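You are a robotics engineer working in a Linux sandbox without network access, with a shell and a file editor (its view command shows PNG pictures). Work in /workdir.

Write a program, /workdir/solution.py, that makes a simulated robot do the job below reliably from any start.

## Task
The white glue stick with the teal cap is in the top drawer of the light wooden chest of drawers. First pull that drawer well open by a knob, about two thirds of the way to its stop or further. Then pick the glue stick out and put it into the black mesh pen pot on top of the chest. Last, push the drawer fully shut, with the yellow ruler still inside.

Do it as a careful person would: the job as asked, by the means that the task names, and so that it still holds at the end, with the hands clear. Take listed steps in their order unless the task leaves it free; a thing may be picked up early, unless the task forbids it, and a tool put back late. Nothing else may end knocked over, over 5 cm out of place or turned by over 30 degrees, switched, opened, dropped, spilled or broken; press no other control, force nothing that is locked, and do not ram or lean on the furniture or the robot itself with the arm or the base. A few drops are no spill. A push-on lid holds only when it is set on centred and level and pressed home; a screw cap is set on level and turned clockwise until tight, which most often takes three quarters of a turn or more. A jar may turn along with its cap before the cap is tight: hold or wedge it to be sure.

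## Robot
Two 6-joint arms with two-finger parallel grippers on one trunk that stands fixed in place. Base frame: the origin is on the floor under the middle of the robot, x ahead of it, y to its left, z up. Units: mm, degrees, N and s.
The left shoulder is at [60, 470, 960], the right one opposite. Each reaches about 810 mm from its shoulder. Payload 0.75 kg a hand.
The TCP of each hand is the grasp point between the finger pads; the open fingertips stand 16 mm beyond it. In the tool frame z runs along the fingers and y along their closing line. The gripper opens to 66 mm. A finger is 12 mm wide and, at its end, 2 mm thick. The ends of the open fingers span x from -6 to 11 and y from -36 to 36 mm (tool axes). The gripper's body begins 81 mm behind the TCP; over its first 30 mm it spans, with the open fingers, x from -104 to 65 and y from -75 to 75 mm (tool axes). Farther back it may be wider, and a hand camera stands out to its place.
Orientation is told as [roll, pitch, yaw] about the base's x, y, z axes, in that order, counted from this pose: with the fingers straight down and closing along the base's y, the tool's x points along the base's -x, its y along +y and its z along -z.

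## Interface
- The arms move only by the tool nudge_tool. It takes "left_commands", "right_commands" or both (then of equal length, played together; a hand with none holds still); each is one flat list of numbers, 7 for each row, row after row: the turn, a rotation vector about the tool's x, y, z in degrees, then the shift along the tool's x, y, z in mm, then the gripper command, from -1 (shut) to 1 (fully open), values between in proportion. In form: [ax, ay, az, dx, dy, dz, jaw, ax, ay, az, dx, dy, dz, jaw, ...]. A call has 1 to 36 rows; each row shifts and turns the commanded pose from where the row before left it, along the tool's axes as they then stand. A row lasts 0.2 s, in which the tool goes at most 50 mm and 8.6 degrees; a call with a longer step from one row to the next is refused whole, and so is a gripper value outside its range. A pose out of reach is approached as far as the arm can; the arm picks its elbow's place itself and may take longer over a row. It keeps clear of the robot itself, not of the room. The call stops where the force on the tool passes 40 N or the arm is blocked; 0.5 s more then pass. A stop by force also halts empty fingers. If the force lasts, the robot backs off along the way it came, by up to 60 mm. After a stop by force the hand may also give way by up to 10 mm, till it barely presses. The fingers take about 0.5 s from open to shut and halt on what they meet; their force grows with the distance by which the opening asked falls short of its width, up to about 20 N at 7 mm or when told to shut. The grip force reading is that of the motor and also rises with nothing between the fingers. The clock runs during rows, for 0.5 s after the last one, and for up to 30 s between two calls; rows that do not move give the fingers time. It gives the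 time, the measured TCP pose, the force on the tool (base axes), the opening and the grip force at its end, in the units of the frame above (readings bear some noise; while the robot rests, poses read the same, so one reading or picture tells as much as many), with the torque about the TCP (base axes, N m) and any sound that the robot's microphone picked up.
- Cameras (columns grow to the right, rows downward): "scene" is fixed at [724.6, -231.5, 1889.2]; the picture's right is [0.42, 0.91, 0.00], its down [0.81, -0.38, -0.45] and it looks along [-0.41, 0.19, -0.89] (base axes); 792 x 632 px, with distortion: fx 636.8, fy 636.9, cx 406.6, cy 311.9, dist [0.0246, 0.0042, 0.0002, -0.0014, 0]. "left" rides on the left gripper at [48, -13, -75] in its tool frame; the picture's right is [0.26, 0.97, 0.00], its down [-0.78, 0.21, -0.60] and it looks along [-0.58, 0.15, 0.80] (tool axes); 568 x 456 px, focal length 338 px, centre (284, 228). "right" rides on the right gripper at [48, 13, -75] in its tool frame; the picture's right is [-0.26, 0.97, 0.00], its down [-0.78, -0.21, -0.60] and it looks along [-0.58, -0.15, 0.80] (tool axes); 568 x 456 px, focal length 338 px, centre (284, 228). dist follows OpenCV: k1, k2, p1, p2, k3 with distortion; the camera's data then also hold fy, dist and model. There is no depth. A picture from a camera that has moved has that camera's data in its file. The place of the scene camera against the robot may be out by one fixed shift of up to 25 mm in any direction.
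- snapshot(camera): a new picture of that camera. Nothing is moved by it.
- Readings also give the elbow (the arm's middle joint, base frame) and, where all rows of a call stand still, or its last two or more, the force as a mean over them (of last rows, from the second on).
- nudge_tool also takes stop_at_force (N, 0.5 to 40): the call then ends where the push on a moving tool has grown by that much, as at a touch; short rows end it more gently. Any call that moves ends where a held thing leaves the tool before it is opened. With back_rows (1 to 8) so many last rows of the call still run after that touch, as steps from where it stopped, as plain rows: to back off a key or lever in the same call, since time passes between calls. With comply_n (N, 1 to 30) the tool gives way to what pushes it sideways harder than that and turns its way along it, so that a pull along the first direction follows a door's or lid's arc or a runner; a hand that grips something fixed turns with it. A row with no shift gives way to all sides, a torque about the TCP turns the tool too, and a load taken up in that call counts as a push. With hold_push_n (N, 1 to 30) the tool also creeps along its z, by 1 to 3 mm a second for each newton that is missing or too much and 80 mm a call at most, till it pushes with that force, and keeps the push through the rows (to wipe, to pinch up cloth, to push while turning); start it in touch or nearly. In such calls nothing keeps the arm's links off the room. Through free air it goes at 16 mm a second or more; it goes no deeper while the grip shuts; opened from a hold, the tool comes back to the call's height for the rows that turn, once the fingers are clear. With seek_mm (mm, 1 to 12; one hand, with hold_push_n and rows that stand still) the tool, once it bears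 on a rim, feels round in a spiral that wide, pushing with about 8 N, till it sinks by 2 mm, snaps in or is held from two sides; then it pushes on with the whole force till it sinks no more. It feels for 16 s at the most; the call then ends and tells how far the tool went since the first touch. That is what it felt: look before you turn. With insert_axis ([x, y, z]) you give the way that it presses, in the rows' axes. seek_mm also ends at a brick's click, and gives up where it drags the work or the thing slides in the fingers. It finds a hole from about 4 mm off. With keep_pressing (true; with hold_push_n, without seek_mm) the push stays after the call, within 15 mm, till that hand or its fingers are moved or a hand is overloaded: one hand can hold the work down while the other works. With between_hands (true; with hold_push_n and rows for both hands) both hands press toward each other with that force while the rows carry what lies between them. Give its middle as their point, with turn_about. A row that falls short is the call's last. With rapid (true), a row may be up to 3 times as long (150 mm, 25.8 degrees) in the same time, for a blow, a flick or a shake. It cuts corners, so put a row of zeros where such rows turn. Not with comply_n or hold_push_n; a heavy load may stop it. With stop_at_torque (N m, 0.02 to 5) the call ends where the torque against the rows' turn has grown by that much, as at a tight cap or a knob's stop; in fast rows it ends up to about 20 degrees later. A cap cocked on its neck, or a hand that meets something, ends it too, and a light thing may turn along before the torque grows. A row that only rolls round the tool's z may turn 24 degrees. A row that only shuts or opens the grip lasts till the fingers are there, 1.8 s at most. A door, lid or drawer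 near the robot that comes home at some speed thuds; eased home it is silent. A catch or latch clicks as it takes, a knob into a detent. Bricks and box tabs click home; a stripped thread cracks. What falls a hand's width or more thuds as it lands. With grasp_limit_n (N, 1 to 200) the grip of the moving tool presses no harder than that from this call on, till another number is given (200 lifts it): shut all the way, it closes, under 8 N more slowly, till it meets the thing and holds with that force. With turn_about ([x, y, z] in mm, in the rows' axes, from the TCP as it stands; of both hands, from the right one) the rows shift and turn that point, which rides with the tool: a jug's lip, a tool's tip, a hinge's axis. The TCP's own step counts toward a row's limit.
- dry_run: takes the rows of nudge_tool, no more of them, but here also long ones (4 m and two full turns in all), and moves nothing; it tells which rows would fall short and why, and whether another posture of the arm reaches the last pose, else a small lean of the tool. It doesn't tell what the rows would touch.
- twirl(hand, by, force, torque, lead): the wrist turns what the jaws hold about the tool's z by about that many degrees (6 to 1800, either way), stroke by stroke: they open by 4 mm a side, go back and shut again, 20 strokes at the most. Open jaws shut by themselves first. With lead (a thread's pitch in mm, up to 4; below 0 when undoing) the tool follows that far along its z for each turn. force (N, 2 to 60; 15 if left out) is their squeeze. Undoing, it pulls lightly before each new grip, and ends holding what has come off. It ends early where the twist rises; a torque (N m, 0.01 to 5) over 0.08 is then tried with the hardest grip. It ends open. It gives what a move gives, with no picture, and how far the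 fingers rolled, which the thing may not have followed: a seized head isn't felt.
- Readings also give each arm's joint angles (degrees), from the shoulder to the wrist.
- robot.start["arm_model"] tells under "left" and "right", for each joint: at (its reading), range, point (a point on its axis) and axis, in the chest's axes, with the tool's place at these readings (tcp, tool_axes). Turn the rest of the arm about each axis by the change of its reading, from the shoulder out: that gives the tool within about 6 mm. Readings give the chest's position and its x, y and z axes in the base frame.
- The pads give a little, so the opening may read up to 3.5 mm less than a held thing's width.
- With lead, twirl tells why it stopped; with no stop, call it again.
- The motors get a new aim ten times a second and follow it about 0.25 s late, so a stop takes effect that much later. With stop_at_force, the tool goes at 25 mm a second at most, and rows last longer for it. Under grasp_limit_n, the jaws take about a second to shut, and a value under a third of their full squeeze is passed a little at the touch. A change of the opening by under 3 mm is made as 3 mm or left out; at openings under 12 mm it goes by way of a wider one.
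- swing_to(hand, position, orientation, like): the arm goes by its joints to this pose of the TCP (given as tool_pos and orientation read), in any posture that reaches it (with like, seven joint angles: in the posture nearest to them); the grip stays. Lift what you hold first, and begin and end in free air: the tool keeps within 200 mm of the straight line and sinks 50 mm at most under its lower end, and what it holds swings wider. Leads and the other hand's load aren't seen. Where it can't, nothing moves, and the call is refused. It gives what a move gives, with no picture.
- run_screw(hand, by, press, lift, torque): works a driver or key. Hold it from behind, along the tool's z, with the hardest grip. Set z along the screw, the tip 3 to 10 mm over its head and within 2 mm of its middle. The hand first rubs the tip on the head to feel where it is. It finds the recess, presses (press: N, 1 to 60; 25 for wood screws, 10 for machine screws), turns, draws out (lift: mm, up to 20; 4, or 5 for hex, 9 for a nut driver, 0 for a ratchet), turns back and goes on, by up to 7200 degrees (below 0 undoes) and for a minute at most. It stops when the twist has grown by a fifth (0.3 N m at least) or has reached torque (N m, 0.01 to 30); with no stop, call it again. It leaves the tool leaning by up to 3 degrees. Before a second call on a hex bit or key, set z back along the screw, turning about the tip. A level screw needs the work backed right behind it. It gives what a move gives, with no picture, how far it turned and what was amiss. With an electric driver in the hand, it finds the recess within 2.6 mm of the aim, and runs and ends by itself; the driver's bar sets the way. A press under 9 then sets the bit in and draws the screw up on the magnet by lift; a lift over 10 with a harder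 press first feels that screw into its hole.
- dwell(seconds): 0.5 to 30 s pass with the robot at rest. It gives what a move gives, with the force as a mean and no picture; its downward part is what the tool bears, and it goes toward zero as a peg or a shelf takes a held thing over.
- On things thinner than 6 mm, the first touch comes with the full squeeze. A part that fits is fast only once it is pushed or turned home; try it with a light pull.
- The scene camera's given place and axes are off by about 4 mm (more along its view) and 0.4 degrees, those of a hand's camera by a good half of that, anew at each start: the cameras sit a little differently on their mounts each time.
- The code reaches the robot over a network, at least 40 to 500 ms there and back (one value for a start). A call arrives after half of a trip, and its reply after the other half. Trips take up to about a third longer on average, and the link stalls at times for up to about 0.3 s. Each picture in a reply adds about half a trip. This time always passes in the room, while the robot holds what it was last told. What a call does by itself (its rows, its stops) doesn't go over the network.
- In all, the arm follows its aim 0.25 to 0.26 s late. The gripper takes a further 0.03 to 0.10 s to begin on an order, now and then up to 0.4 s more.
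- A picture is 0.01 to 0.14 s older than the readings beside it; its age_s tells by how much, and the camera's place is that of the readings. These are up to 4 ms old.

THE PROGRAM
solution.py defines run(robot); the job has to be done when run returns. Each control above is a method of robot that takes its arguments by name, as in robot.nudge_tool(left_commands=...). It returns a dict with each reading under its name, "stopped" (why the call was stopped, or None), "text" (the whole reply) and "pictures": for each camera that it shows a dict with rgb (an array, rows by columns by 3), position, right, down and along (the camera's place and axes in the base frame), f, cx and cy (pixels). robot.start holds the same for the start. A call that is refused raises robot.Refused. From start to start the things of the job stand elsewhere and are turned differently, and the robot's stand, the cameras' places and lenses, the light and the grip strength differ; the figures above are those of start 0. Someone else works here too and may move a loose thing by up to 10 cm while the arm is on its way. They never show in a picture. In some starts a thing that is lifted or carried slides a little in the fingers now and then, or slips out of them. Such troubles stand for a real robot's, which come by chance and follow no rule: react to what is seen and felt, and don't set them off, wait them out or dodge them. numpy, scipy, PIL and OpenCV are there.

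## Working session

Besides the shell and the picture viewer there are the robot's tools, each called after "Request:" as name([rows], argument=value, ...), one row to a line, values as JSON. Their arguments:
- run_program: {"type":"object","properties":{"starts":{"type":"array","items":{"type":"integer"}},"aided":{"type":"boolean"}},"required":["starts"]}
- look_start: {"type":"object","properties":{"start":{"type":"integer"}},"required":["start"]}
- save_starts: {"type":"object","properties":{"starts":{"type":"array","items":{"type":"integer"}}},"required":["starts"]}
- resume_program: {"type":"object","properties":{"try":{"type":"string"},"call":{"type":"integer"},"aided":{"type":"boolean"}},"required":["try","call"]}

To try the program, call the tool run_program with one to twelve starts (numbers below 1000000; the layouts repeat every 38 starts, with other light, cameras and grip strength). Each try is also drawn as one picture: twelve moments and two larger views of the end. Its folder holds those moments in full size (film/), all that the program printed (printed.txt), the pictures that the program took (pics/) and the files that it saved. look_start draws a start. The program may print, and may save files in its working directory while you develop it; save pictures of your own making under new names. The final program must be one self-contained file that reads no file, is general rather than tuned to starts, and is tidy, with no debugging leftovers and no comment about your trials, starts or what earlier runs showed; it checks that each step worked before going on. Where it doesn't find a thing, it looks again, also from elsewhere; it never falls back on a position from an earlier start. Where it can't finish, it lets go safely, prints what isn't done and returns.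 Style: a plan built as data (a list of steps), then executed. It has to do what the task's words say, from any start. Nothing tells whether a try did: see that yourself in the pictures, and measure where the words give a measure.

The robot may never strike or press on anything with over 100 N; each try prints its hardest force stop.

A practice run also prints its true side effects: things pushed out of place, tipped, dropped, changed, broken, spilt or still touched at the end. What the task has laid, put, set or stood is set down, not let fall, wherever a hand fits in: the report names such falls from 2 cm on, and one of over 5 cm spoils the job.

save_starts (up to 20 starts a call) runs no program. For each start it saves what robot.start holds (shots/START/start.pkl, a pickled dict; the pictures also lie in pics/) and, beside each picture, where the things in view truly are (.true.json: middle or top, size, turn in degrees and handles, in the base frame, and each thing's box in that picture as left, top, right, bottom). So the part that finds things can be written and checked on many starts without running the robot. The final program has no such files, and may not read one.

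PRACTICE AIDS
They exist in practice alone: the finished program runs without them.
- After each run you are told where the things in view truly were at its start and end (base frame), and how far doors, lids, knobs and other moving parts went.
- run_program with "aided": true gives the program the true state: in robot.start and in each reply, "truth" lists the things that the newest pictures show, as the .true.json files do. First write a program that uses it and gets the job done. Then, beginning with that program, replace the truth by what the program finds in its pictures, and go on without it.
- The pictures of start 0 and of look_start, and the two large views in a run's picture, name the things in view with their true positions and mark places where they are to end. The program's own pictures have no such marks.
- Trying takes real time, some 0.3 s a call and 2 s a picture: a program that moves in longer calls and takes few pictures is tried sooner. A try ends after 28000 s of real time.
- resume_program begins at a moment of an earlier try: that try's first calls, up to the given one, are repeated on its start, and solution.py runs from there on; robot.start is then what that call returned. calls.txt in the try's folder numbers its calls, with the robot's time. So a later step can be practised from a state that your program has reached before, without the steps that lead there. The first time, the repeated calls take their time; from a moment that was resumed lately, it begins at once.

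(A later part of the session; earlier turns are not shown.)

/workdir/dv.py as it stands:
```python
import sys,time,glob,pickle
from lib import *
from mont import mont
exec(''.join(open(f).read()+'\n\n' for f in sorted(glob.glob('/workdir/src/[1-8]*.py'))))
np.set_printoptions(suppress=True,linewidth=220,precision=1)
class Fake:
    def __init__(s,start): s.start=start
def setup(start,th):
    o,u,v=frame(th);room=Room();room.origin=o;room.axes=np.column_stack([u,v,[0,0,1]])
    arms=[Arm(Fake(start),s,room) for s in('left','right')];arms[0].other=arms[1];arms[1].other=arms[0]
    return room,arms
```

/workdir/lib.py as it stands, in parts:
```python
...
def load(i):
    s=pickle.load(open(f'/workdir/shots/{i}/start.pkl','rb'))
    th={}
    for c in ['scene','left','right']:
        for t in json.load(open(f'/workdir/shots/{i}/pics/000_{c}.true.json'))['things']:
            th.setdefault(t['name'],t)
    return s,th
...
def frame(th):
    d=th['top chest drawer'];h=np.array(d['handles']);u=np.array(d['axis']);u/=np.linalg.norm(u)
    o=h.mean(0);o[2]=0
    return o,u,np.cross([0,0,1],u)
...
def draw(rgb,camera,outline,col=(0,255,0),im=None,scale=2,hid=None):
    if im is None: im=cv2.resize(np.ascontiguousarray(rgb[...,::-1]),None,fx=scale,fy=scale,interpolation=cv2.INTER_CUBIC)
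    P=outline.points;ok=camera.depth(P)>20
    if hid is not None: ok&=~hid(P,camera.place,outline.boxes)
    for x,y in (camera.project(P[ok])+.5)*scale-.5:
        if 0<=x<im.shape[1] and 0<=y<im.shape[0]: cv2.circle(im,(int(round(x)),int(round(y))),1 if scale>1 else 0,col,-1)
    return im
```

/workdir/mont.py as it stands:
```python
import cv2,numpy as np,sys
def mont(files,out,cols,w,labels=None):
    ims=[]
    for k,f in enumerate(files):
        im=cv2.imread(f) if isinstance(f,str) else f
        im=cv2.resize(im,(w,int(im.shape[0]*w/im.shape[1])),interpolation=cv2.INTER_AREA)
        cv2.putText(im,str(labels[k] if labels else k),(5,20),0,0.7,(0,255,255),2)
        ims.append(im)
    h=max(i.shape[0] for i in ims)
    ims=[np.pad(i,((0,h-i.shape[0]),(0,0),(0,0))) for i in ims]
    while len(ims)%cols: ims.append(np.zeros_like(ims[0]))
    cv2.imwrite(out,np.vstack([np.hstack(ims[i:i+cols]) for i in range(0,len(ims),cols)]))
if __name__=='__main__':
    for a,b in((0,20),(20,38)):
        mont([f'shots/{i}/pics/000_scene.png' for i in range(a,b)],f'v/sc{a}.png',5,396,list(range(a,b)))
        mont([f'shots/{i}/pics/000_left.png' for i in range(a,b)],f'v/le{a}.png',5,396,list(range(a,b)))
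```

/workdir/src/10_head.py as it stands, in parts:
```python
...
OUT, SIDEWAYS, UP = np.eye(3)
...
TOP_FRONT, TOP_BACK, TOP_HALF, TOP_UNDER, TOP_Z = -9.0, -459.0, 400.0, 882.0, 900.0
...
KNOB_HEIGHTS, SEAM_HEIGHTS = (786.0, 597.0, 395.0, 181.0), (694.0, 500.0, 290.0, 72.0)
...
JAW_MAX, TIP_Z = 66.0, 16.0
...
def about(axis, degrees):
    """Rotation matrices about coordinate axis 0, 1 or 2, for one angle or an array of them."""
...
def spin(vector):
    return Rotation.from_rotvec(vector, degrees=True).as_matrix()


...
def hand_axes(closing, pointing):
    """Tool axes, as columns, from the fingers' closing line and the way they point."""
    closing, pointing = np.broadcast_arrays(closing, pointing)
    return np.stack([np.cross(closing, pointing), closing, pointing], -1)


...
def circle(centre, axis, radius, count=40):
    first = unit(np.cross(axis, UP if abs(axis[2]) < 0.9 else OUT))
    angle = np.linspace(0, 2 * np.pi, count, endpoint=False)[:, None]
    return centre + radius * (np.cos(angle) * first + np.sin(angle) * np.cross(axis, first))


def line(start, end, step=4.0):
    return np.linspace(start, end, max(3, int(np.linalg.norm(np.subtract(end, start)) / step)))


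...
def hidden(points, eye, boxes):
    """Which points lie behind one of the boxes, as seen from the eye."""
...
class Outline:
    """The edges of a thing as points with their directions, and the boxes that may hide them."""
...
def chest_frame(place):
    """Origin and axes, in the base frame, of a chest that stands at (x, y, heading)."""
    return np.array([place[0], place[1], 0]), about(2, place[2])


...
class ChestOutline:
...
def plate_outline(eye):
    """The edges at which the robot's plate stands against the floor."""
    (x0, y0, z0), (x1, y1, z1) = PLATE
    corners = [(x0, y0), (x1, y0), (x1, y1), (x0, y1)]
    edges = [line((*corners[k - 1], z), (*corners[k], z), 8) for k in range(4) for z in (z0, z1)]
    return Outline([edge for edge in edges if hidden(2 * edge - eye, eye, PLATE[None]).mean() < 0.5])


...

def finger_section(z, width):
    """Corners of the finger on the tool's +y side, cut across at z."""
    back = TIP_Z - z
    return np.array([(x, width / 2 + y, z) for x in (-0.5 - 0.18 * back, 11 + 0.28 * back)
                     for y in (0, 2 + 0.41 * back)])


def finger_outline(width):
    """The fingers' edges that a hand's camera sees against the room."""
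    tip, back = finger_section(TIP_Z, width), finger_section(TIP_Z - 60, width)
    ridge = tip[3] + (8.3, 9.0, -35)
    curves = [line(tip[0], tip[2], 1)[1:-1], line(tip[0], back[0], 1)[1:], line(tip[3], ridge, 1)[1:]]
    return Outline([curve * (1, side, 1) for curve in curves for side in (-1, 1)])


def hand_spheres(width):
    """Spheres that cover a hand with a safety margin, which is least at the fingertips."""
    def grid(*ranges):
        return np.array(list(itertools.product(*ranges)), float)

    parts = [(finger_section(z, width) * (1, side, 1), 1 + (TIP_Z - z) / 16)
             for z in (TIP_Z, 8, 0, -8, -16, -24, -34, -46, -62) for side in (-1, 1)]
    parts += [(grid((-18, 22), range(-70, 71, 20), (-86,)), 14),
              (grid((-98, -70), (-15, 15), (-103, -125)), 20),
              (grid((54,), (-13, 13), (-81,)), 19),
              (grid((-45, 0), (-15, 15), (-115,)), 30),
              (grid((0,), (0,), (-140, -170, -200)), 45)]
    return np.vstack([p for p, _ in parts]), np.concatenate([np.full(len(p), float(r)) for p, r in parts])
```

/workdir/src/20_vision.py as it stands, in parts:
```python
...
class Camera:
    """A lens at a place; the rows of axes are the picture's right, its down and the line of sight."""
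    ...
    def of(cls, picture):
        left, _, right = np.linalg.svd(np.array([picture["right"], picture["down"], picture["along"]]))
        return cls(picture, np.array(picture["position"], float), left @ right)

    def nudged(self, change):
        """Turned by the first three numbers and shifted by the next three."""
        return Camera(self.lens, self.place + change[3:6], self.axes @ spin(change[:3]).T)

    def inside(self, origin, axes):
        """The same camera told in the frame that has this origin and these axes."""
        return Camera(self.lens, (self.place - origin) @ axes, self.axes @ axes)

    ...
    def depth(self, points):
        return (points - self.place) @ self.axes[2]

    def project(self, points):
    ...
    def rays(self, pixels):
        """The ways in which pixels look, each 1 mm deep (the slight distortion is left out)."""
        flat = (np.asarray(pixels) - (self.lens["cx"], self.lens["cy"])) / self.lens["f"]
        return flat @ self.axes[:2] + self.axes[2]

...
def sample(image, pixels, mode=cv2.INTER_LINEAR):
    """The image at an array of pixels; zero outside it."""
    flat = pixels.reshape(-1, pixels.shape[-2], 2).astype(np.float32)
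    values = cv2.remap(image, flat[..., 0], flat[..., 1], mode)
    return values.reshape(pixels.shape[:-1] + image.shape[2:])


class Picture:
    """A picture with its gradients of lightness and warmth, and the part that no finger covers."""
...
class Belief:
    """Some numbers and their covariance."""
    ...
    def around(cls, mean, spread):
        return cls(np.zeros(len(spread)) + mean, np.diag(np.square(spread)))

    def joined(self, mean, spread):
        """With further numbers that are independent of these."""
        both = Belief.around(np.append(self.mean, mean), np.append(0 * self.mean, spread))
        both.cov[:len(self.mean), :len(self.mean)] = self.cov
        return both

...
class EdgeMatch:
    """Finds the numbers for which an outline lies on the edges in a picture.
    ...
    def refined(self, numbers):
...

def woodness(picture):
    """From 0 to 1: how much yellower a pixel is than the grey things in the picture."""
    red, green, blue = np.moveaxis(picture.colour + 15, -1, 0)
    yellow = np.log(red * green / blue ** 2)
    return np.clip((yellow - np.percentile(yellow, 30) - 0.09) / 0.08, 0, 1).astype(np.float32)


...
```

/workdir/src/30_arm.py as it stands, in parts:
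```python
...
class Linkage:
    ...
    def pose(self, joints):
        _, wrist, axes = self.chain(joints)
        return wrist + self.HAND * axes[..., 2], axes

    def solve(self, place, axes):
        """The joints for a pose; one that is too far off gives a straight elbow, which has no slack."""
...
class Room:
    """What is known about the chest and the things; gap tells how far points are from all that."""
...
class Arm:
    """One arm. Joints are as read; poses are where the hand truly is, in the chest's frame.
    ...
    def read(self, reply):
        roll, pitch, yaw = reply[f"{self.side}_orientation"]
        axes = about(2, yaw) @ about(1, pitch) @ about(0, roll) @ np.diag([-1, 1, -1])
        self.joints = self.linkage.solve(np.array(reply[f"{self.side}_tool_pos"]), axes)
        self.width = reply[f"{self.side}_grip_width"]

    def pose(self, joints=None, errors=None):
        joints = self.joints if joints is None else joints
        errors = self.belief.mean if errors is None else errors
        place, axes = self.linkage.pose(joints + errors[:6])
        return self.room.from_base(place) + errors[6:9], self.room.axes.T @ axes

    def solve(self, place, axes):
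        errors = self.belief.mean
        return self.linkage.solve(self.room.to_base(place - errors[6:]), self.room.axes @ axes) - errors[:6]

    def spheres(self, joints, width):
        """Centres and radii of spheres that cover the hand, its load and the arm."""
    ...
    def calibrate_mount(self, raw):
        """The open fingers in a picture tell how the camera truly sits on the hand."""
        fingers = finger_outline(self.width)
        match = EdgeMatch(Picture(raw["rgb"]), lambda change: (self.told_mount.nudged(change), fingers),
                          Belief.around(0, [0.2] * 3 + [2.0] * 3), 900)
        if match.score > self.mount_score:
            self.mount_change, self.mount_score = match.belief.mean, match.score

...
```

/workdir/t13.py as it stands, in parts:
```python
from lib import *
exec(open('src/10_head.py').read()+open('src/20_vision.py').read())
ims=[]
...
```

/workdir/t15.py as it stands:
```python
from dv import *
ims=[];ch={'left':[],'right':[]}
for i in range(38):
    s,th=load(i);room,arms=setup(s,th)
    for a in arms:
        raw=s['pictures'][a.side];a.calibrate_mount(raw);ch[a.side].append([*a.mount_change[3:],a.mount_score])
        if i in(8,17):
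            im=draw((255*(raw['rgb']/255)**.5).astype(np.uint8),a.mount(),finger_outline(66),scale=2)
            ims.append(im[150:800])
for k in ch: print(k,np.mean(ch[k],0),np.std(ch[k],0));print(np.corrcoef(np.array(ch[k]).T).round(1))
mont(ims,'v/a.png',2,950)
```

View /workdir/v/a.png

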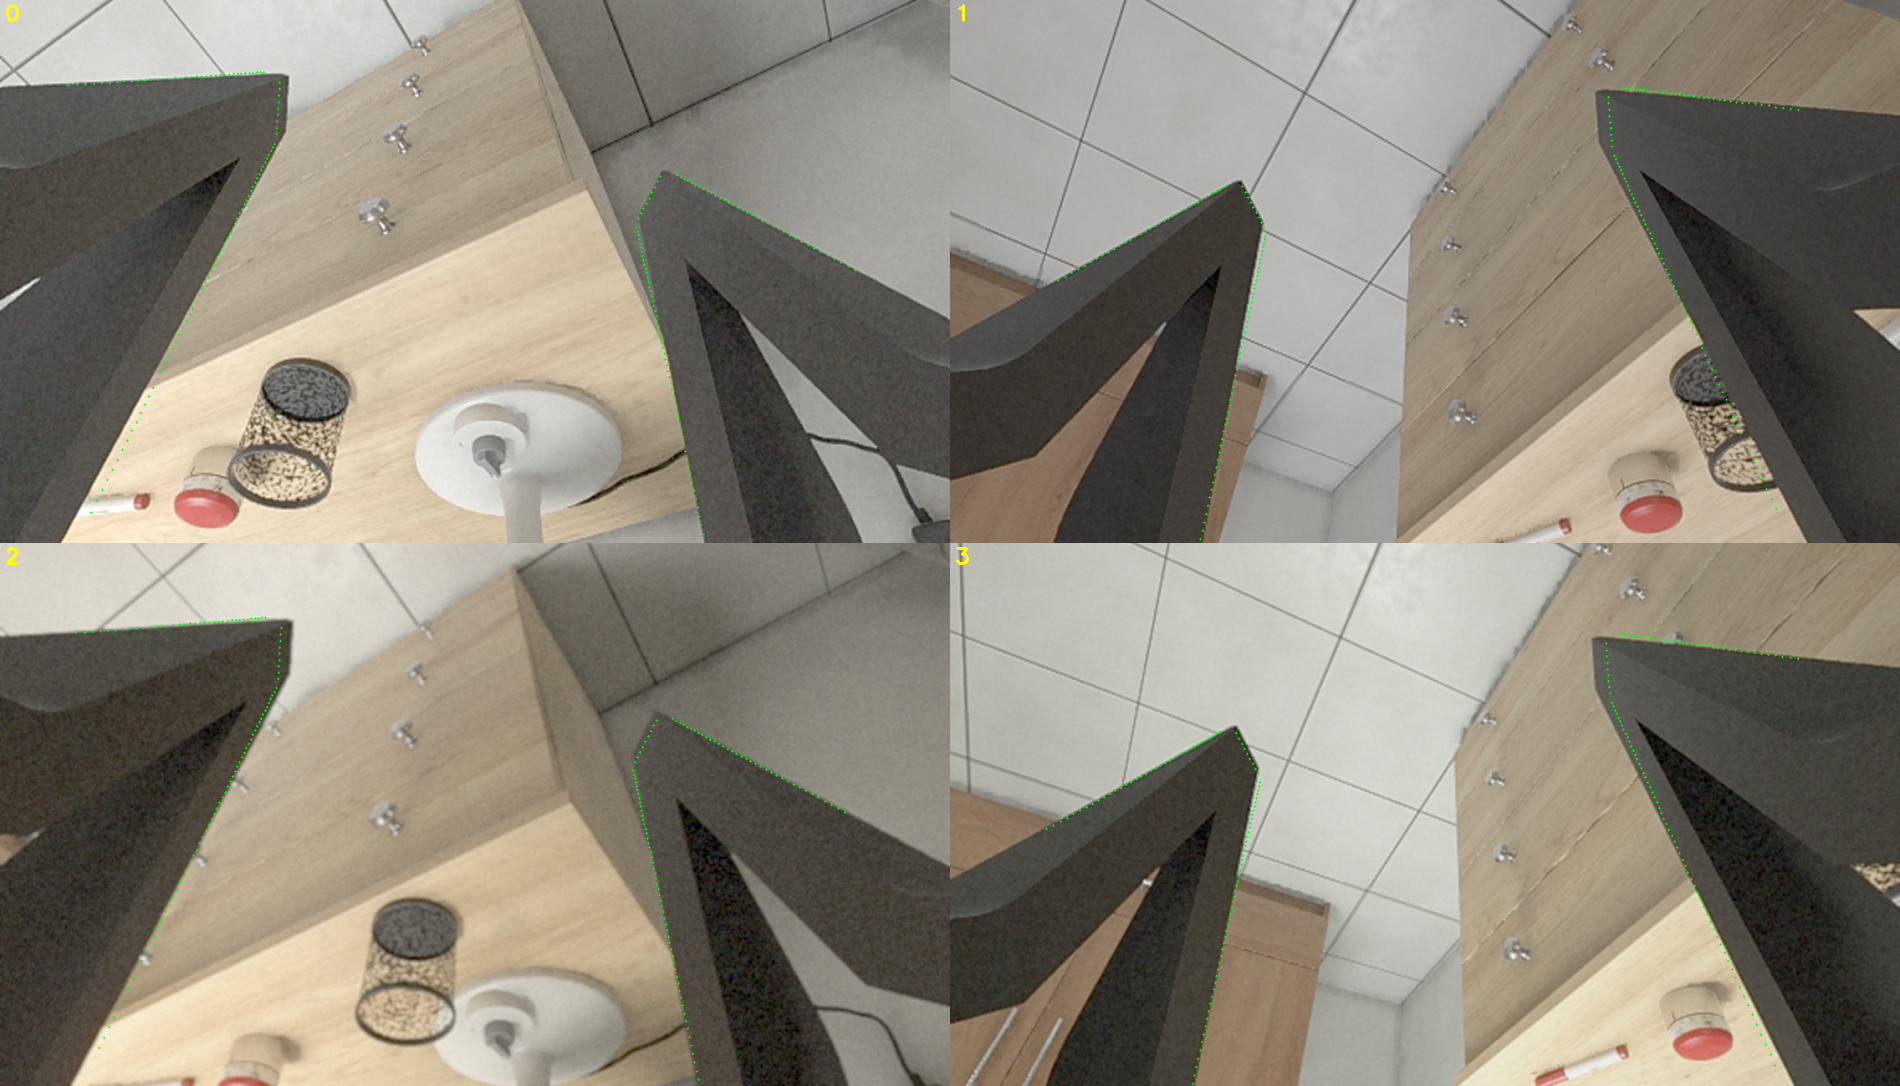

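```bash
cd /workdir; cat > t16.py <<'EOF'
from dv import *
np.set_printoptions(precision=2)
def fo(p):
    A=np.array([p[0],p[1],p[2]]);B=np.array([p[3],p[4],p[5]]);C=np.array([p[6],p[7],-34]);D=np.array([p[8],p[9],-14]);E=np.array([p[10],p[11],16])
    cs=[np.linspace(A,B,12)[1:-1],np.linspace(A,C,50)[2:],np.linspace(E,D,35)[3:]]
    return Outline([c*(1,s,1) for c in cs for s in(-1,1)])
p=np.array([-.5,33,16,11,33,16,-9.5,33,18,43,11,35.])
data=[]
for i in range(38):
    s,th=load(i);room,arms=setup(s,th)
    for a in arms: data.append((a.told_mount,Picture(s['pictures'][a.side]['rgb'])))
p0=p.copy()
for it in range(4):
    H=np.eye(12)/9;g=H@(p0-p);sc=[];ms=[]
    for tm,pic in data:
        O=fo(p)
        m=EdgeMatch(pic,lambda x:(tm.nudged(x),O),Belief.around(0,[.2]*3+[2.]*3),900,noise=1.5)
        b=EdgeMatch(pic,lambda x:(tm.nudged(x),fo(p+x[6:])),Belief.around(0,[.2]*3+[2.]*3+[.7]*12),0,noise=1.5)
        s2,bb=b.refined(np.r_[m.belief.mean,np.zeros(12)])
        I=np.linalg.inv(bb.cov[6:,6:]);H=H+I-np.eye(12)/.49;g=g+I@bb.mean[6:];sc.append(m.score);ms.append(m.belief.mean[3:]*(1,np.sign(-tm.place[1]),1))
    p=p+np.linalg.solve(H,g);print(p,np.mean(sc),np.mean(ms,0),np.std(ms,0));print(np.sqrt(np.diag(np.linalg.inv(H))))
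ims=[]
for k in (16,17,34,35):
    tm,pic=data[k];O=fo(p);m=EdgeMatch(pic,lambda x:(tm.nudged(x),O),Belief.around(0,[.2]*3+[2.]*3),900,noise=1.5)
    ims.append(draw((255*(tm.lens['rgb']/255)**.5).astype(np.uint8),tm.nudged(m.belief.mean),O,scale=2)[150:800])
mont(ims,'v/a.png',2,950)
EOF
python3 t16.py
```

```text
[  2.94  30.19   8.31  11.92  30.26   8.25 -11.74  34.09  16.3   41.7    9.88  30.03] 46.15089500963131 [1.08 1.24 2.98] [1.84 1.63 2.1 ]
[0.62 0.39 1.07 2.24 0.4  1.1  0.83 0.42 0.32 0.78 0.33 0.81]
[  1.52  31.27  11.2    9.17  31.4   11.49 -14.66  35.63  15.8   43.77   9.55  31.39] 70.30379974892118 [-0.03  1.27  0.09] [1.82 1.51 2.04]
[0.6  0.38 1.05 2.56 0.39 1.07 0.94 0.47 0.34 0.89 0.35 0.94]
[  1.5   31.28  11.2    9.29  31.42  11.55 -14.76  35.68  15.81  43.76   9.58  31.24] 74.50281036105994 [0.05 0.77 0.03] [1.88 1.56 2.11]
[0.59 0.38 1.05 2.49 0.39 1.09 0.94 0.47 0.34 0.9  0.35 0.92]
[  1.48  31.28  11.23   9.53  31.43  11.57 -14.78  35.7   15.8   43.78   9.58  31.28] 74.19669474879035 [0.05 0.74 0.03] [1.88 1.56 2.11]
[0.59 0.38 1.04 2.45 0.39 1.09 0.94 0.47 0.34 0.9  0.35 0.93]
```

View /workdir/v/a.png

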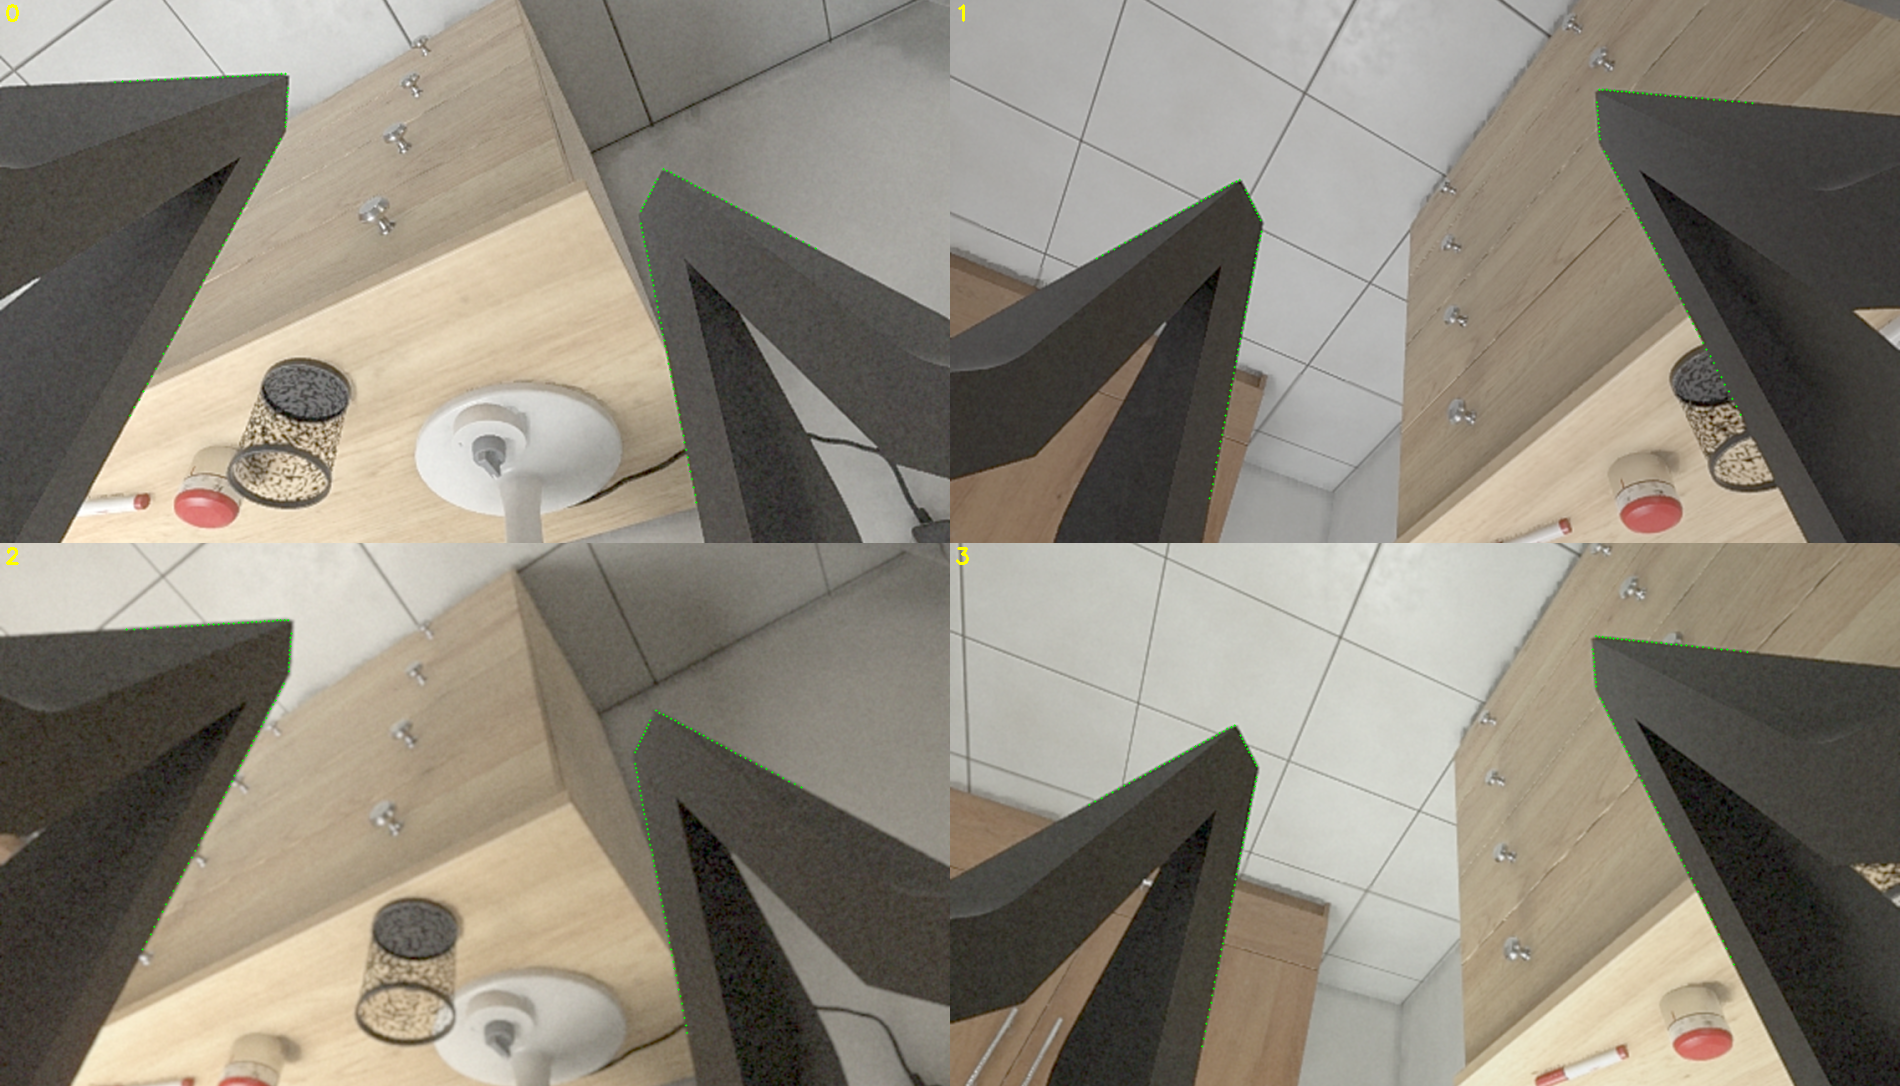

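```bash
cd /workdir; python3 - <<'EOF'
h=open('src/10_head.py').read()
old=h[h.index('def finger_section'):h.index('def hand_spheres')]
new='''def finger_section(z, width):
    """Corners of the finger on the tool's +y side, cut across at z."""
    back = TIP_Z - z
    return np.array([(x, width / 2 + y, z) for x in (-1.1 - 0.36 * back, 8.7 + 0.21 * back)
                     for y in (0, 2 + 0.42 * back)])


def finger_outline():
    """The edges of the open fingers that a hand's camera sees against the room."""
    corner = (-1.1, 33.0, 16.0)
    edges = [(corner, (7.4, 33.2, 16.4)), (corner, (-18.3, 37.7, -31.7)), ((8.5, 35.1, 16.0), (14.0, 46.2, -10.6))]
    return Outline([line(*edge, 1)[1:] * (1, side, 1) for edge in edges for side in (-1, 1)])


'''
h=h.replace(old,new)
open('src/10_head.py','w').write(h)
a=open('src/30_arm.py').read()
a=a.replace('finger_outline(self.width)','finger_outline()').replace('[2.0] * 3), 900)','[2.0] * 3), 900, noise=1.5)')
open('src/30_arm.py','w').write(a)
EOF
sed -i 's/finger_outline(66)/finger_outline()/' t15.py; python3 t15.py
cat > src/40_job.py <<'EOF'
# ---------------------------------------------------------------- the job

def knob_holds():
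    """Tool axes that pinch a knob across its axis, and how far each leans from that axis."""
    roll, lean = np.mgrid[0:360:10, -55:56:5].reshape(2, -1)
    closing = about(0, roll)[..., 1]
    return hand_axes(closing, spin(lean[:, None] * closing) @ -OUT), np.abs(lean)


def backed(pose, distance):
    """A pose drawn back along the fingers."""
    return pose[0] - distance * pose[1][..., 2], pose[1]


class Job:
    """The steps of the task, and the checks that go with them."""

    def __init__(self, robot):
        self.robot, self.room = robot, Room()
        self.arms = [Arm(robot, side, self.room) for side in ("left", "right")]
        self.arms[0].other, self.arms[1].other = self.arms[::-1]
        self.scene_belief = None

    # Finding the chest.

    def arms_in(self, camera, shape):
        """The part of a scene picture that the arms leave free."""
        covered = np.zeros(shape[:2], np.uint8)
        for arm in self.arms:
            centres, radii = arm.spheres(arm.joints, arm.width)
            sizes = (radii + (8 if arm.checked else 20)) * camera.lens["f"] / camera.depth(centres)
            for pixel, size in zip(camera.project(centres).astype(int).tolist(), sizes):
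                cv2.circle(covered, pixel, int(np.clip(size, 1, 500)), 1, -1)
        return 1 - covered.astype(np.float32)

    def find_chest(self, pictures):
        """Places the chest by the scene picture; the hands' pictures decide between the likely places."""
        told, room, shut = Camera.of(pictures["scene"]), self.room, ChestOutline(0)
        room.origin, room.axes = np.zeros(3), np.eye(3)
        picture = Picture(told.lens["rgb"], self.arms_in(told, told.lens["rgb"].shape))
        plate = plate_outline(told.place)
        mounted = EdgeMatch(picture, lambda change: (told.nudged(change), plate), Belief.around(0, [0.3] * 3 + [11] * 3))
        matches = [EdgeMatch(picture, lambda x: (told.nudged(x).inside(*chest_frame(x[6:])), shut),
                             mounted.belief.joined(guess, [15, 15, 2]))
                   for guess in chest_guesses(told.nudged(mounted.belief.mean), picture)]
        for arm in self.arms:
            arm.calibrate_mount(pictures[arm.side])
        ranked = []
        for match in sorted(matches, key=lambda match: -match.score):
            place = match.belief.mean[6:]
            if len(ranked) < 4 and all(np.abs(place - other.belief.mean[6:]).max() > 8 for _, other in ranked):
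                room.origin, room.axes = chest_frame(place)
                seen = [arm.match(pictures[arm.side], arm.belief)[0].score for arm in self.arms]
                ranked.append((match.score + np.maximum(seen, 0).sum(), match))
        score, match = max(ranked, key=lambda entry: entry[0])
        room.origin, room.axes = chest_frame(match.belief.mean[6:])
        self.scene_belief = match.belief
        return score, ranked
EOF
python3 - <<'EOF'
v=open('/workdir/src/20_vision.py').read()
old=v[v.index('def woodness'):]
new='''def yellowness(picture):
    """How much yellower each pixel is than the grey things in the picture."""
    red, green, blue = np.moveaxis(picture.colour + 15, -1, 0)
    yellow = np.log(red * green / blue ** 2)
    return yellow - np.float32(np.percentile(yellow, 30))


def chest_guesses(camera, picture):
    """Rough places (x, y, heading) where the chest would cover the wood in a picture from the base frame."""
    height, width = picture.free.shape
    pixels = np.mgrid[5:width:14, 5:height:14].T
    yellow, free = sample(cv2.blur(yellowness(picture), (7, 7)), pixels).ravel(), sample(picture.free, pixels).ravel()
    ends = camera.place + 4000 * camera.rays(pixels.reshape(-1, 2))
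    body = np.array([[(TOP_BACK, -TOP_HALF, SEAM_HEIGHTS[-1]), (TOP_FRONT, TOP_HALF, TOP_Z)]])
    random, found = np.random.default_rng(0), []
    for least_yellow, heading in itertools.product((0.13, 0.22, 0.33), (100, 140, 180, 220, 260)):
        worth = (np.clip((yellow - least_yellow) / 0.08 + 0.5, 0, 1) - 0.4) * free

        def cover(place):
            origin, axes = chest_frame(place)
            facing_robot = origin @ axes[:, 0] < 0
            return facing_robot * worth[hidden((ends - origin) @ axes, (camera.place - origin) @ axes, body)].sum()

        places = np.array([(650.0, 0, heading)])
        for scale in (1, 0.3, 0.15, 0.08, 0.04, 0.02):
            tried = places[random.integers(len(places), size=200)] + scale * random.normal(0, (250, 450, 12), (200, 3))
            places = np.array(sorted([*places, *tried], key=cover, reverse=True)[:6])
        if all(np.abs(places[0] - other).max() > 12 for other in found):
            found.append(places[0])
    return found
'''
open('/workdir/src/20_vision.py','w').write(v.replace(old,new))
EOF
cat > tv1.py <<'EOF'
from dv import *
for i in map(int,sys.argv[1:]) if len(sys.argv)>1 else range(38):
    s,th=load(i);o,u,v=frame(th);t0=time.time()
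    j=Job(Fake(s));sc,r=j.find_chest(s['pictures']);tr=np.array([o[0],o[1],np.degrees(np.arctan2(u[1],u[0]))%360])
    print(i,'err',j.scene_belief.mean[6:]-tr,round(sc),[(round(a),round(m.score),(m.belief.mean[6:]-tr).round().tolist()) for a,m in r],round(time.time()-t0,1),flush=True)
EOF
export OMP_NUM_THREADS=1 OPENBLAS_NUM_THREADS=1; (python3 tv1.py $(seq 0 18) > /tmp/a1 2>&1 &  python3 tv1.py $(seq 19 37) > /tmp/a2 2>&1; wait; cat /tmp/a1 /tmp/a2)
```

```text
left [ 0.2  0.3  0.  73.8] [2.1 1.6 2.2 4.6]
[[ 1.  -0.3 -0.6 -0.4]
 [-0.3  1.   0.4  0.4]
 [-0.6  0.4  1.   0.5]
 [-0.4  0.4  0.5  1. ]]
right [-0.2  0.2  0.1 74.7] [1.9 1.7 2.2 4.4]
[[ 1.   0.5 -0.5 -0.4]
 [ 0.5  1.  -0.5 -0.7]
 [-0.5 -0.5  1.   0.8]
 [-0.4 -0.7  0.8  1. ]]
0 err [-0.4  5.3  0.2] 244 [(244, 71, [-0.0, 5.0, 0.0]), (114, 52, [-2.0, 584.0, -90.0]), (149, 16, [38.0, 36.0, 8.0]), (58, 7, [83.0, 32.0, 15.0])] 13.5
1 err [-1.  18.6 -0. ] 203 [(203, 93, [-1.0, 19.0, -0.0]), (189, 86, [-10.0, 35.0, -0.0]), (198, 86, [-0.0, 4.0, 0.0]), (68, 19, [2.0, -31.0, 6.0])] 13.6
2 err [ 0.1 11.  -0.1] 245 [(245, 83, [0.0, 11.0, -0.0]), (242, 79, [1.0, 3.0, 0.0]), (150, 62, [-137.0, 134.0, 0.0]), (26, 21, [146.0, 443.0, -91.0])] 15.2
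3 err [-0.6 -0.8  0.1] 214 [(214, 83, [-1.0, -1.0, 0.0]), (38, 30, [116.0, 459.0, -90.0]), (44, 27, [165.0, 413.0, -90.0]), (62, 20, [167.0, -162.0, 1.0])] 12.9
4 err [ 1.2 10.7  0.1] 249 [(249, 86, [1.0, 11.0, 0.0]), (172, 56, [-177.0, 186.0, 0.0]), (95, 48, [-2.0, 588.0, -90.0]), (183, 19, [22.0, 26.0, 4.0])] 13.2
5 err [-0.4 -2.6  0. ] 213 [(213, 98, [-0.0, -3.0, 0.0]), (102, 51, [-3.0, 575.0, -90.0]), (49, 30, [123.0, 454.0, -90.0]), (93, 14, [-2.0, 19.0, -5.0])] 12.6
6 err [-0.9  4.4  0.1] 204 [(204, 77, [-1.0, 4.0, 0.0]), (41, 25, [145.0, 436.0, -90.0]), (31, 21, [166.0, 416.0, -90.0]), (25, 5, [100.0, 461.0, -88.0])] 14.0
7 err [-1.1  8.5 -0. ] 232 [(217, 59, [-21.0, 28.0, -0.0]), (232, 58, [-1.0, 9.0, -0.0]), (30, 21, [147.0, 431.0, -90.0]), (30, 18, [134.0, 438.0, -90.0])] 13.1
8 err [-1.  -9.4  0.1] 334 [(329, 84, [-2.0, -18.0, 0.0]), (334, 84, [-1.0, -9.0, 0.0]), (72, 35, [135.0, 422.0, -90.0]), (65, 29, [145.0, 419.0, -90.0])] 14.5
9 err [-1. -0.  0.] 233 [(233, 91, [-1.0, -0.0, 0.0]), (57, 31, [110.0, 469.0, -90.0]), (47, 31, [147.0, 432.0, -90.0]), (116, 8, [48.0, 26.0, 9.0])] 13.4
10 err [-0.1  3.   0. ] 198 [(198, 77, [-0.0, 3.0, 0.0]), (105, 40, [130.0, -127.0, 0.0]), (50, 29, [130.0, 449.0, -90.0]), (37, 29, [163.0, 420.0, -90.0])] 12.7
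11 err [0.2 2.6 0.2] 179 [(179, 69, [0.0, 3.0, 0.0]), (31, 21, [182.0, 397.0, -90.0]), (40, 9, [18.0, -71.0, 13.0]), (12, 6, [221.0, 384.0, -96.0])] 13.4
12 err [-1.   1.9  0.2] 207 [(207, 75, [-1.0, 2.0, 0.0]), (66, 32, [-4.0, 580.0, -90.0]), (24, 9, [45.0, 526.0, -99.0]), (4, 4, [131.0, 388.0, -107.0])] 13.1
13 err [-1.   0.6  0.1] 244 [(244, 99, [-1.0, 1.0, 0.0]), (40, 29, [238.0, 338.0, -89.0]), (91, 12, [-0.0, 30.0, -6.0]), (5, 5, [197.0, 320.0, -86.0])] 14.4
14 err [-0.2 -0.2  0.1] 194 [(194, 68, [-0.0, -0.0, 0.0]), (60, 13, [11.0, 574.0, -92.0]), (34, 7, [41.0, 534.0, -100.0]), (25, 4, [50.0, 521.0, -101.0])] 13.3
15 err [0.5 1.9 0. ] 236 [(236, 79, [1.0, 2.0, 0.0]), (28, 25, [201.0, 379.0, -90.0]), (23, 22, [225.0, 360.0, -90.0]), (86, 8, [-12.0, 13.0, -7.0])] 14.8
16 err [-0.9  1.1  0.1] 206 [(206, 76, [-1.0, 1.0, 0.0]), (52, 32, [-3.0, 577.0, -90.0]), (151, 28, [-1.0, -9.0, 2.0]), (35, 12, [-7.0, 552.0, -93.0])] 14.2
17 err [-1.7 -0.1  0.1] 312 [(312, 86, [-2.0, -0.0, 0.0]), (152, 71, [-2.0, 578.0, -90.0]), (169, 13, [46.0, 35.0, 10.0]), (51, 9, [48.0, 531.0, -102.0])] 13.4
18 err [-0.9  4.1  0. ] 212 [(212, 77, [-1.0, 4.0, 0.0]), (94, 33, [6.0, 579.0, -91.0]), (129, 14, [27.0, 11.0, 5.0]), (70, 6, [51.0, 32.0, 9.0])] 16.0
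19 err [-0.1  3.8  0.1] 181 [(181, 65, [-0.0, 4.0, 0.0]), (30, 30, [244.0, 337.0, -90.0]), (17, 17, [199.0, 382.0, -91.0]), (11, 8, [173.0, 384.0, -87.0])] 12.8
20 err [-0.3 19.9 -0. ] 248 [(248, 121, [-0.0, 20.0, -0.0]), (244, 115, [-0.0, 10.0, 0.0]), (191, 93, [-43.0, 60.0, -0.0]), (137, 49, [3.0, 43.0, -1.0])] 14.4
21 err [0.4 0.1 0. ] 257 [(257, 85, [0.0, 0.0, 0.0]), (102, 47, [0.0, 578.0, -90.0]), (30, 29, [149.0, 429.0, -90.0]), (2, 2, [-85.0, 537.0, -73.0])] 12.4
22 err [-0.  -0.3  0.2] 176 [(176, 50, [-0.0, -0.0, 0.0]), (87, 40, [-1.0, 578.0, -90.0]), (67, 22, [28.0, 553.0, -91.0]), (70, 2, [48.0, 20.0, 9.0])] 12.7
23 err [-1.6 -0.2 -0. ] 208 [(208, 72, [-2.0, -0.0, -0.0]), (50, 25, [-7.0, 577.0, -89.0]), (26, 11, [30.0, 551.0, -98.0]), (66, 7, [51.0, 17.0, 10.0])] 12.3
24 err [-0.4 -2.6 -0. ] 216 [(216, 90, [-0.0, -3.0, -0.0]), (94, 53, [-2.0, 577.0, -90.0]), (18, 12, [-62.0, 593.0, -74.0]), (49, 11, [11.0, 552.0, -95.0])] 11.6
25 err [-0.9  0.5 -0.1] 173 [(173, 66, [-1.0, 0.0, -0.0]), (30, 27, [244.0, 335.0, -90.0]), (17, 4, [4.0, -32.0, 9.0]), (26, -4, [11.0, 54.0, -12.0])] 11.9
26 err [-0.1  2.9  0.2] 211 [(211, 65, [-0.0, 3.0, 0.0]), (8, 4, [91.0, 412.0, -97.0]), (44, 1, [-104.0, -5.0, -15.0]), (1, 1, [132.0, 405.0, -102.0])] 11.7
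27 err [ 1.  -0.8  0.2] 234 [(234, 68, [1.0, -1.0, 0.0]), (23, 23, [147.0, 430.0, -90.0]), (23, 21, [167.0, 412.0, -90.0]), (0, 0, [50.0, 394.0, -75.0])] 12.4
28 err [1.1 2.6 0.2] 259 [(259, 125, [1.0, 3.0, 0.0]), (12, 7, [413.0, 58.0, -90.0]), (95, 7, [38.0, 21.0, -7.0]), (10, -3, [-14.0, -140.0, 13.0])] 13.2
29 err [-0.5 -1.1  0.2] 257 [(257, 140, [-1.0, -1.0, 0.0]), (158, 47, [-1.0, 27.0, -2.0]), (35, 35, [244.0, 337.0, -90.0]), (39, 18, [10.0, -66.0, 11.0])] 13.1
30 err [-0.8  0.4  0. ] 270 [(270, 93, [-1.0, 0.0, 0.0]), (112, 54, [-2.0, 579.0, -90.0]), (170, 16, [-32.0, -4.0, -5.0]), (4, 2, [199.0, 418.0, -109.0])] 12.4
31 err [ 0.8  0.3 -0. ] 298 [(298, 113, [1.0, 0.0, -0.0]), (294, 113, [-1.0, -9.0, -0.0]), (134, 78, [0.0, 564.0, -90.0]), (165, 17, [-3.0, 8.0, -4.0])] 13.5
32 err [-0.8  1.7  0.1] 229 [(229, 98, [-1.0, 2.0, 0.0]), (75, 17, [-4.0, 29.0, -6.0]), (19, 4, [-10.0, -89.0, 15.0]), (3, 3, [222.0, 380.0, -96.0])] 15.3
33 err [-0.9 -3.1 -0.1] 198 [(198, 72, [-1.0, -3.0, -0.0]), (51, 28, [111.0, 463.0, -90.0]), (52, 24, [96.0, 474.0, -90.0]), (48, 21, [86.0, 486.0, -90.0])] 15.8
34 err [-2.3 -3.8  0.1] 251 [(251, 89, [-2.0, -4.0, 0.0]), (92, 45, [-2.0, 572.0, -90.0]), (165, 12, [11.0, 3.0, 4.0]), (114, 11, [-150.0, 169.0, -3.0])] 13.2
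35 err [-1.1  1.5  0.1] 251 [(251, 97, [-1.0, 1.0, 0.0]), (25, 25, [245.0, 335.0, -90.0]), (150, 20, [-6.0, -15.0, 3.0]), (4, 4, [216.0, 335.0, -87.0])] 15.0
36 err [0.1 1.9 0.1] 250 [(250, 73, [0.0, 2.0, 0.0]), (38, 30, [197.0, 385.0, -90.0]), (94, 29, [200.0, -196.0, 0.0]), (5, 1, [235.0, 384.0, -98.0])] 14.8
37 err [-0.7 -2.3 -0.1] 217 [(217, 60, [-1.0, -2.0, -0.0]), (107, 45, [-1.0, 577.0, -90.0]), (80, 17, [-9.0, 578.0, -89.0]), (3, 3, [-59.0, 593.0, -75.0])] 15.2
```

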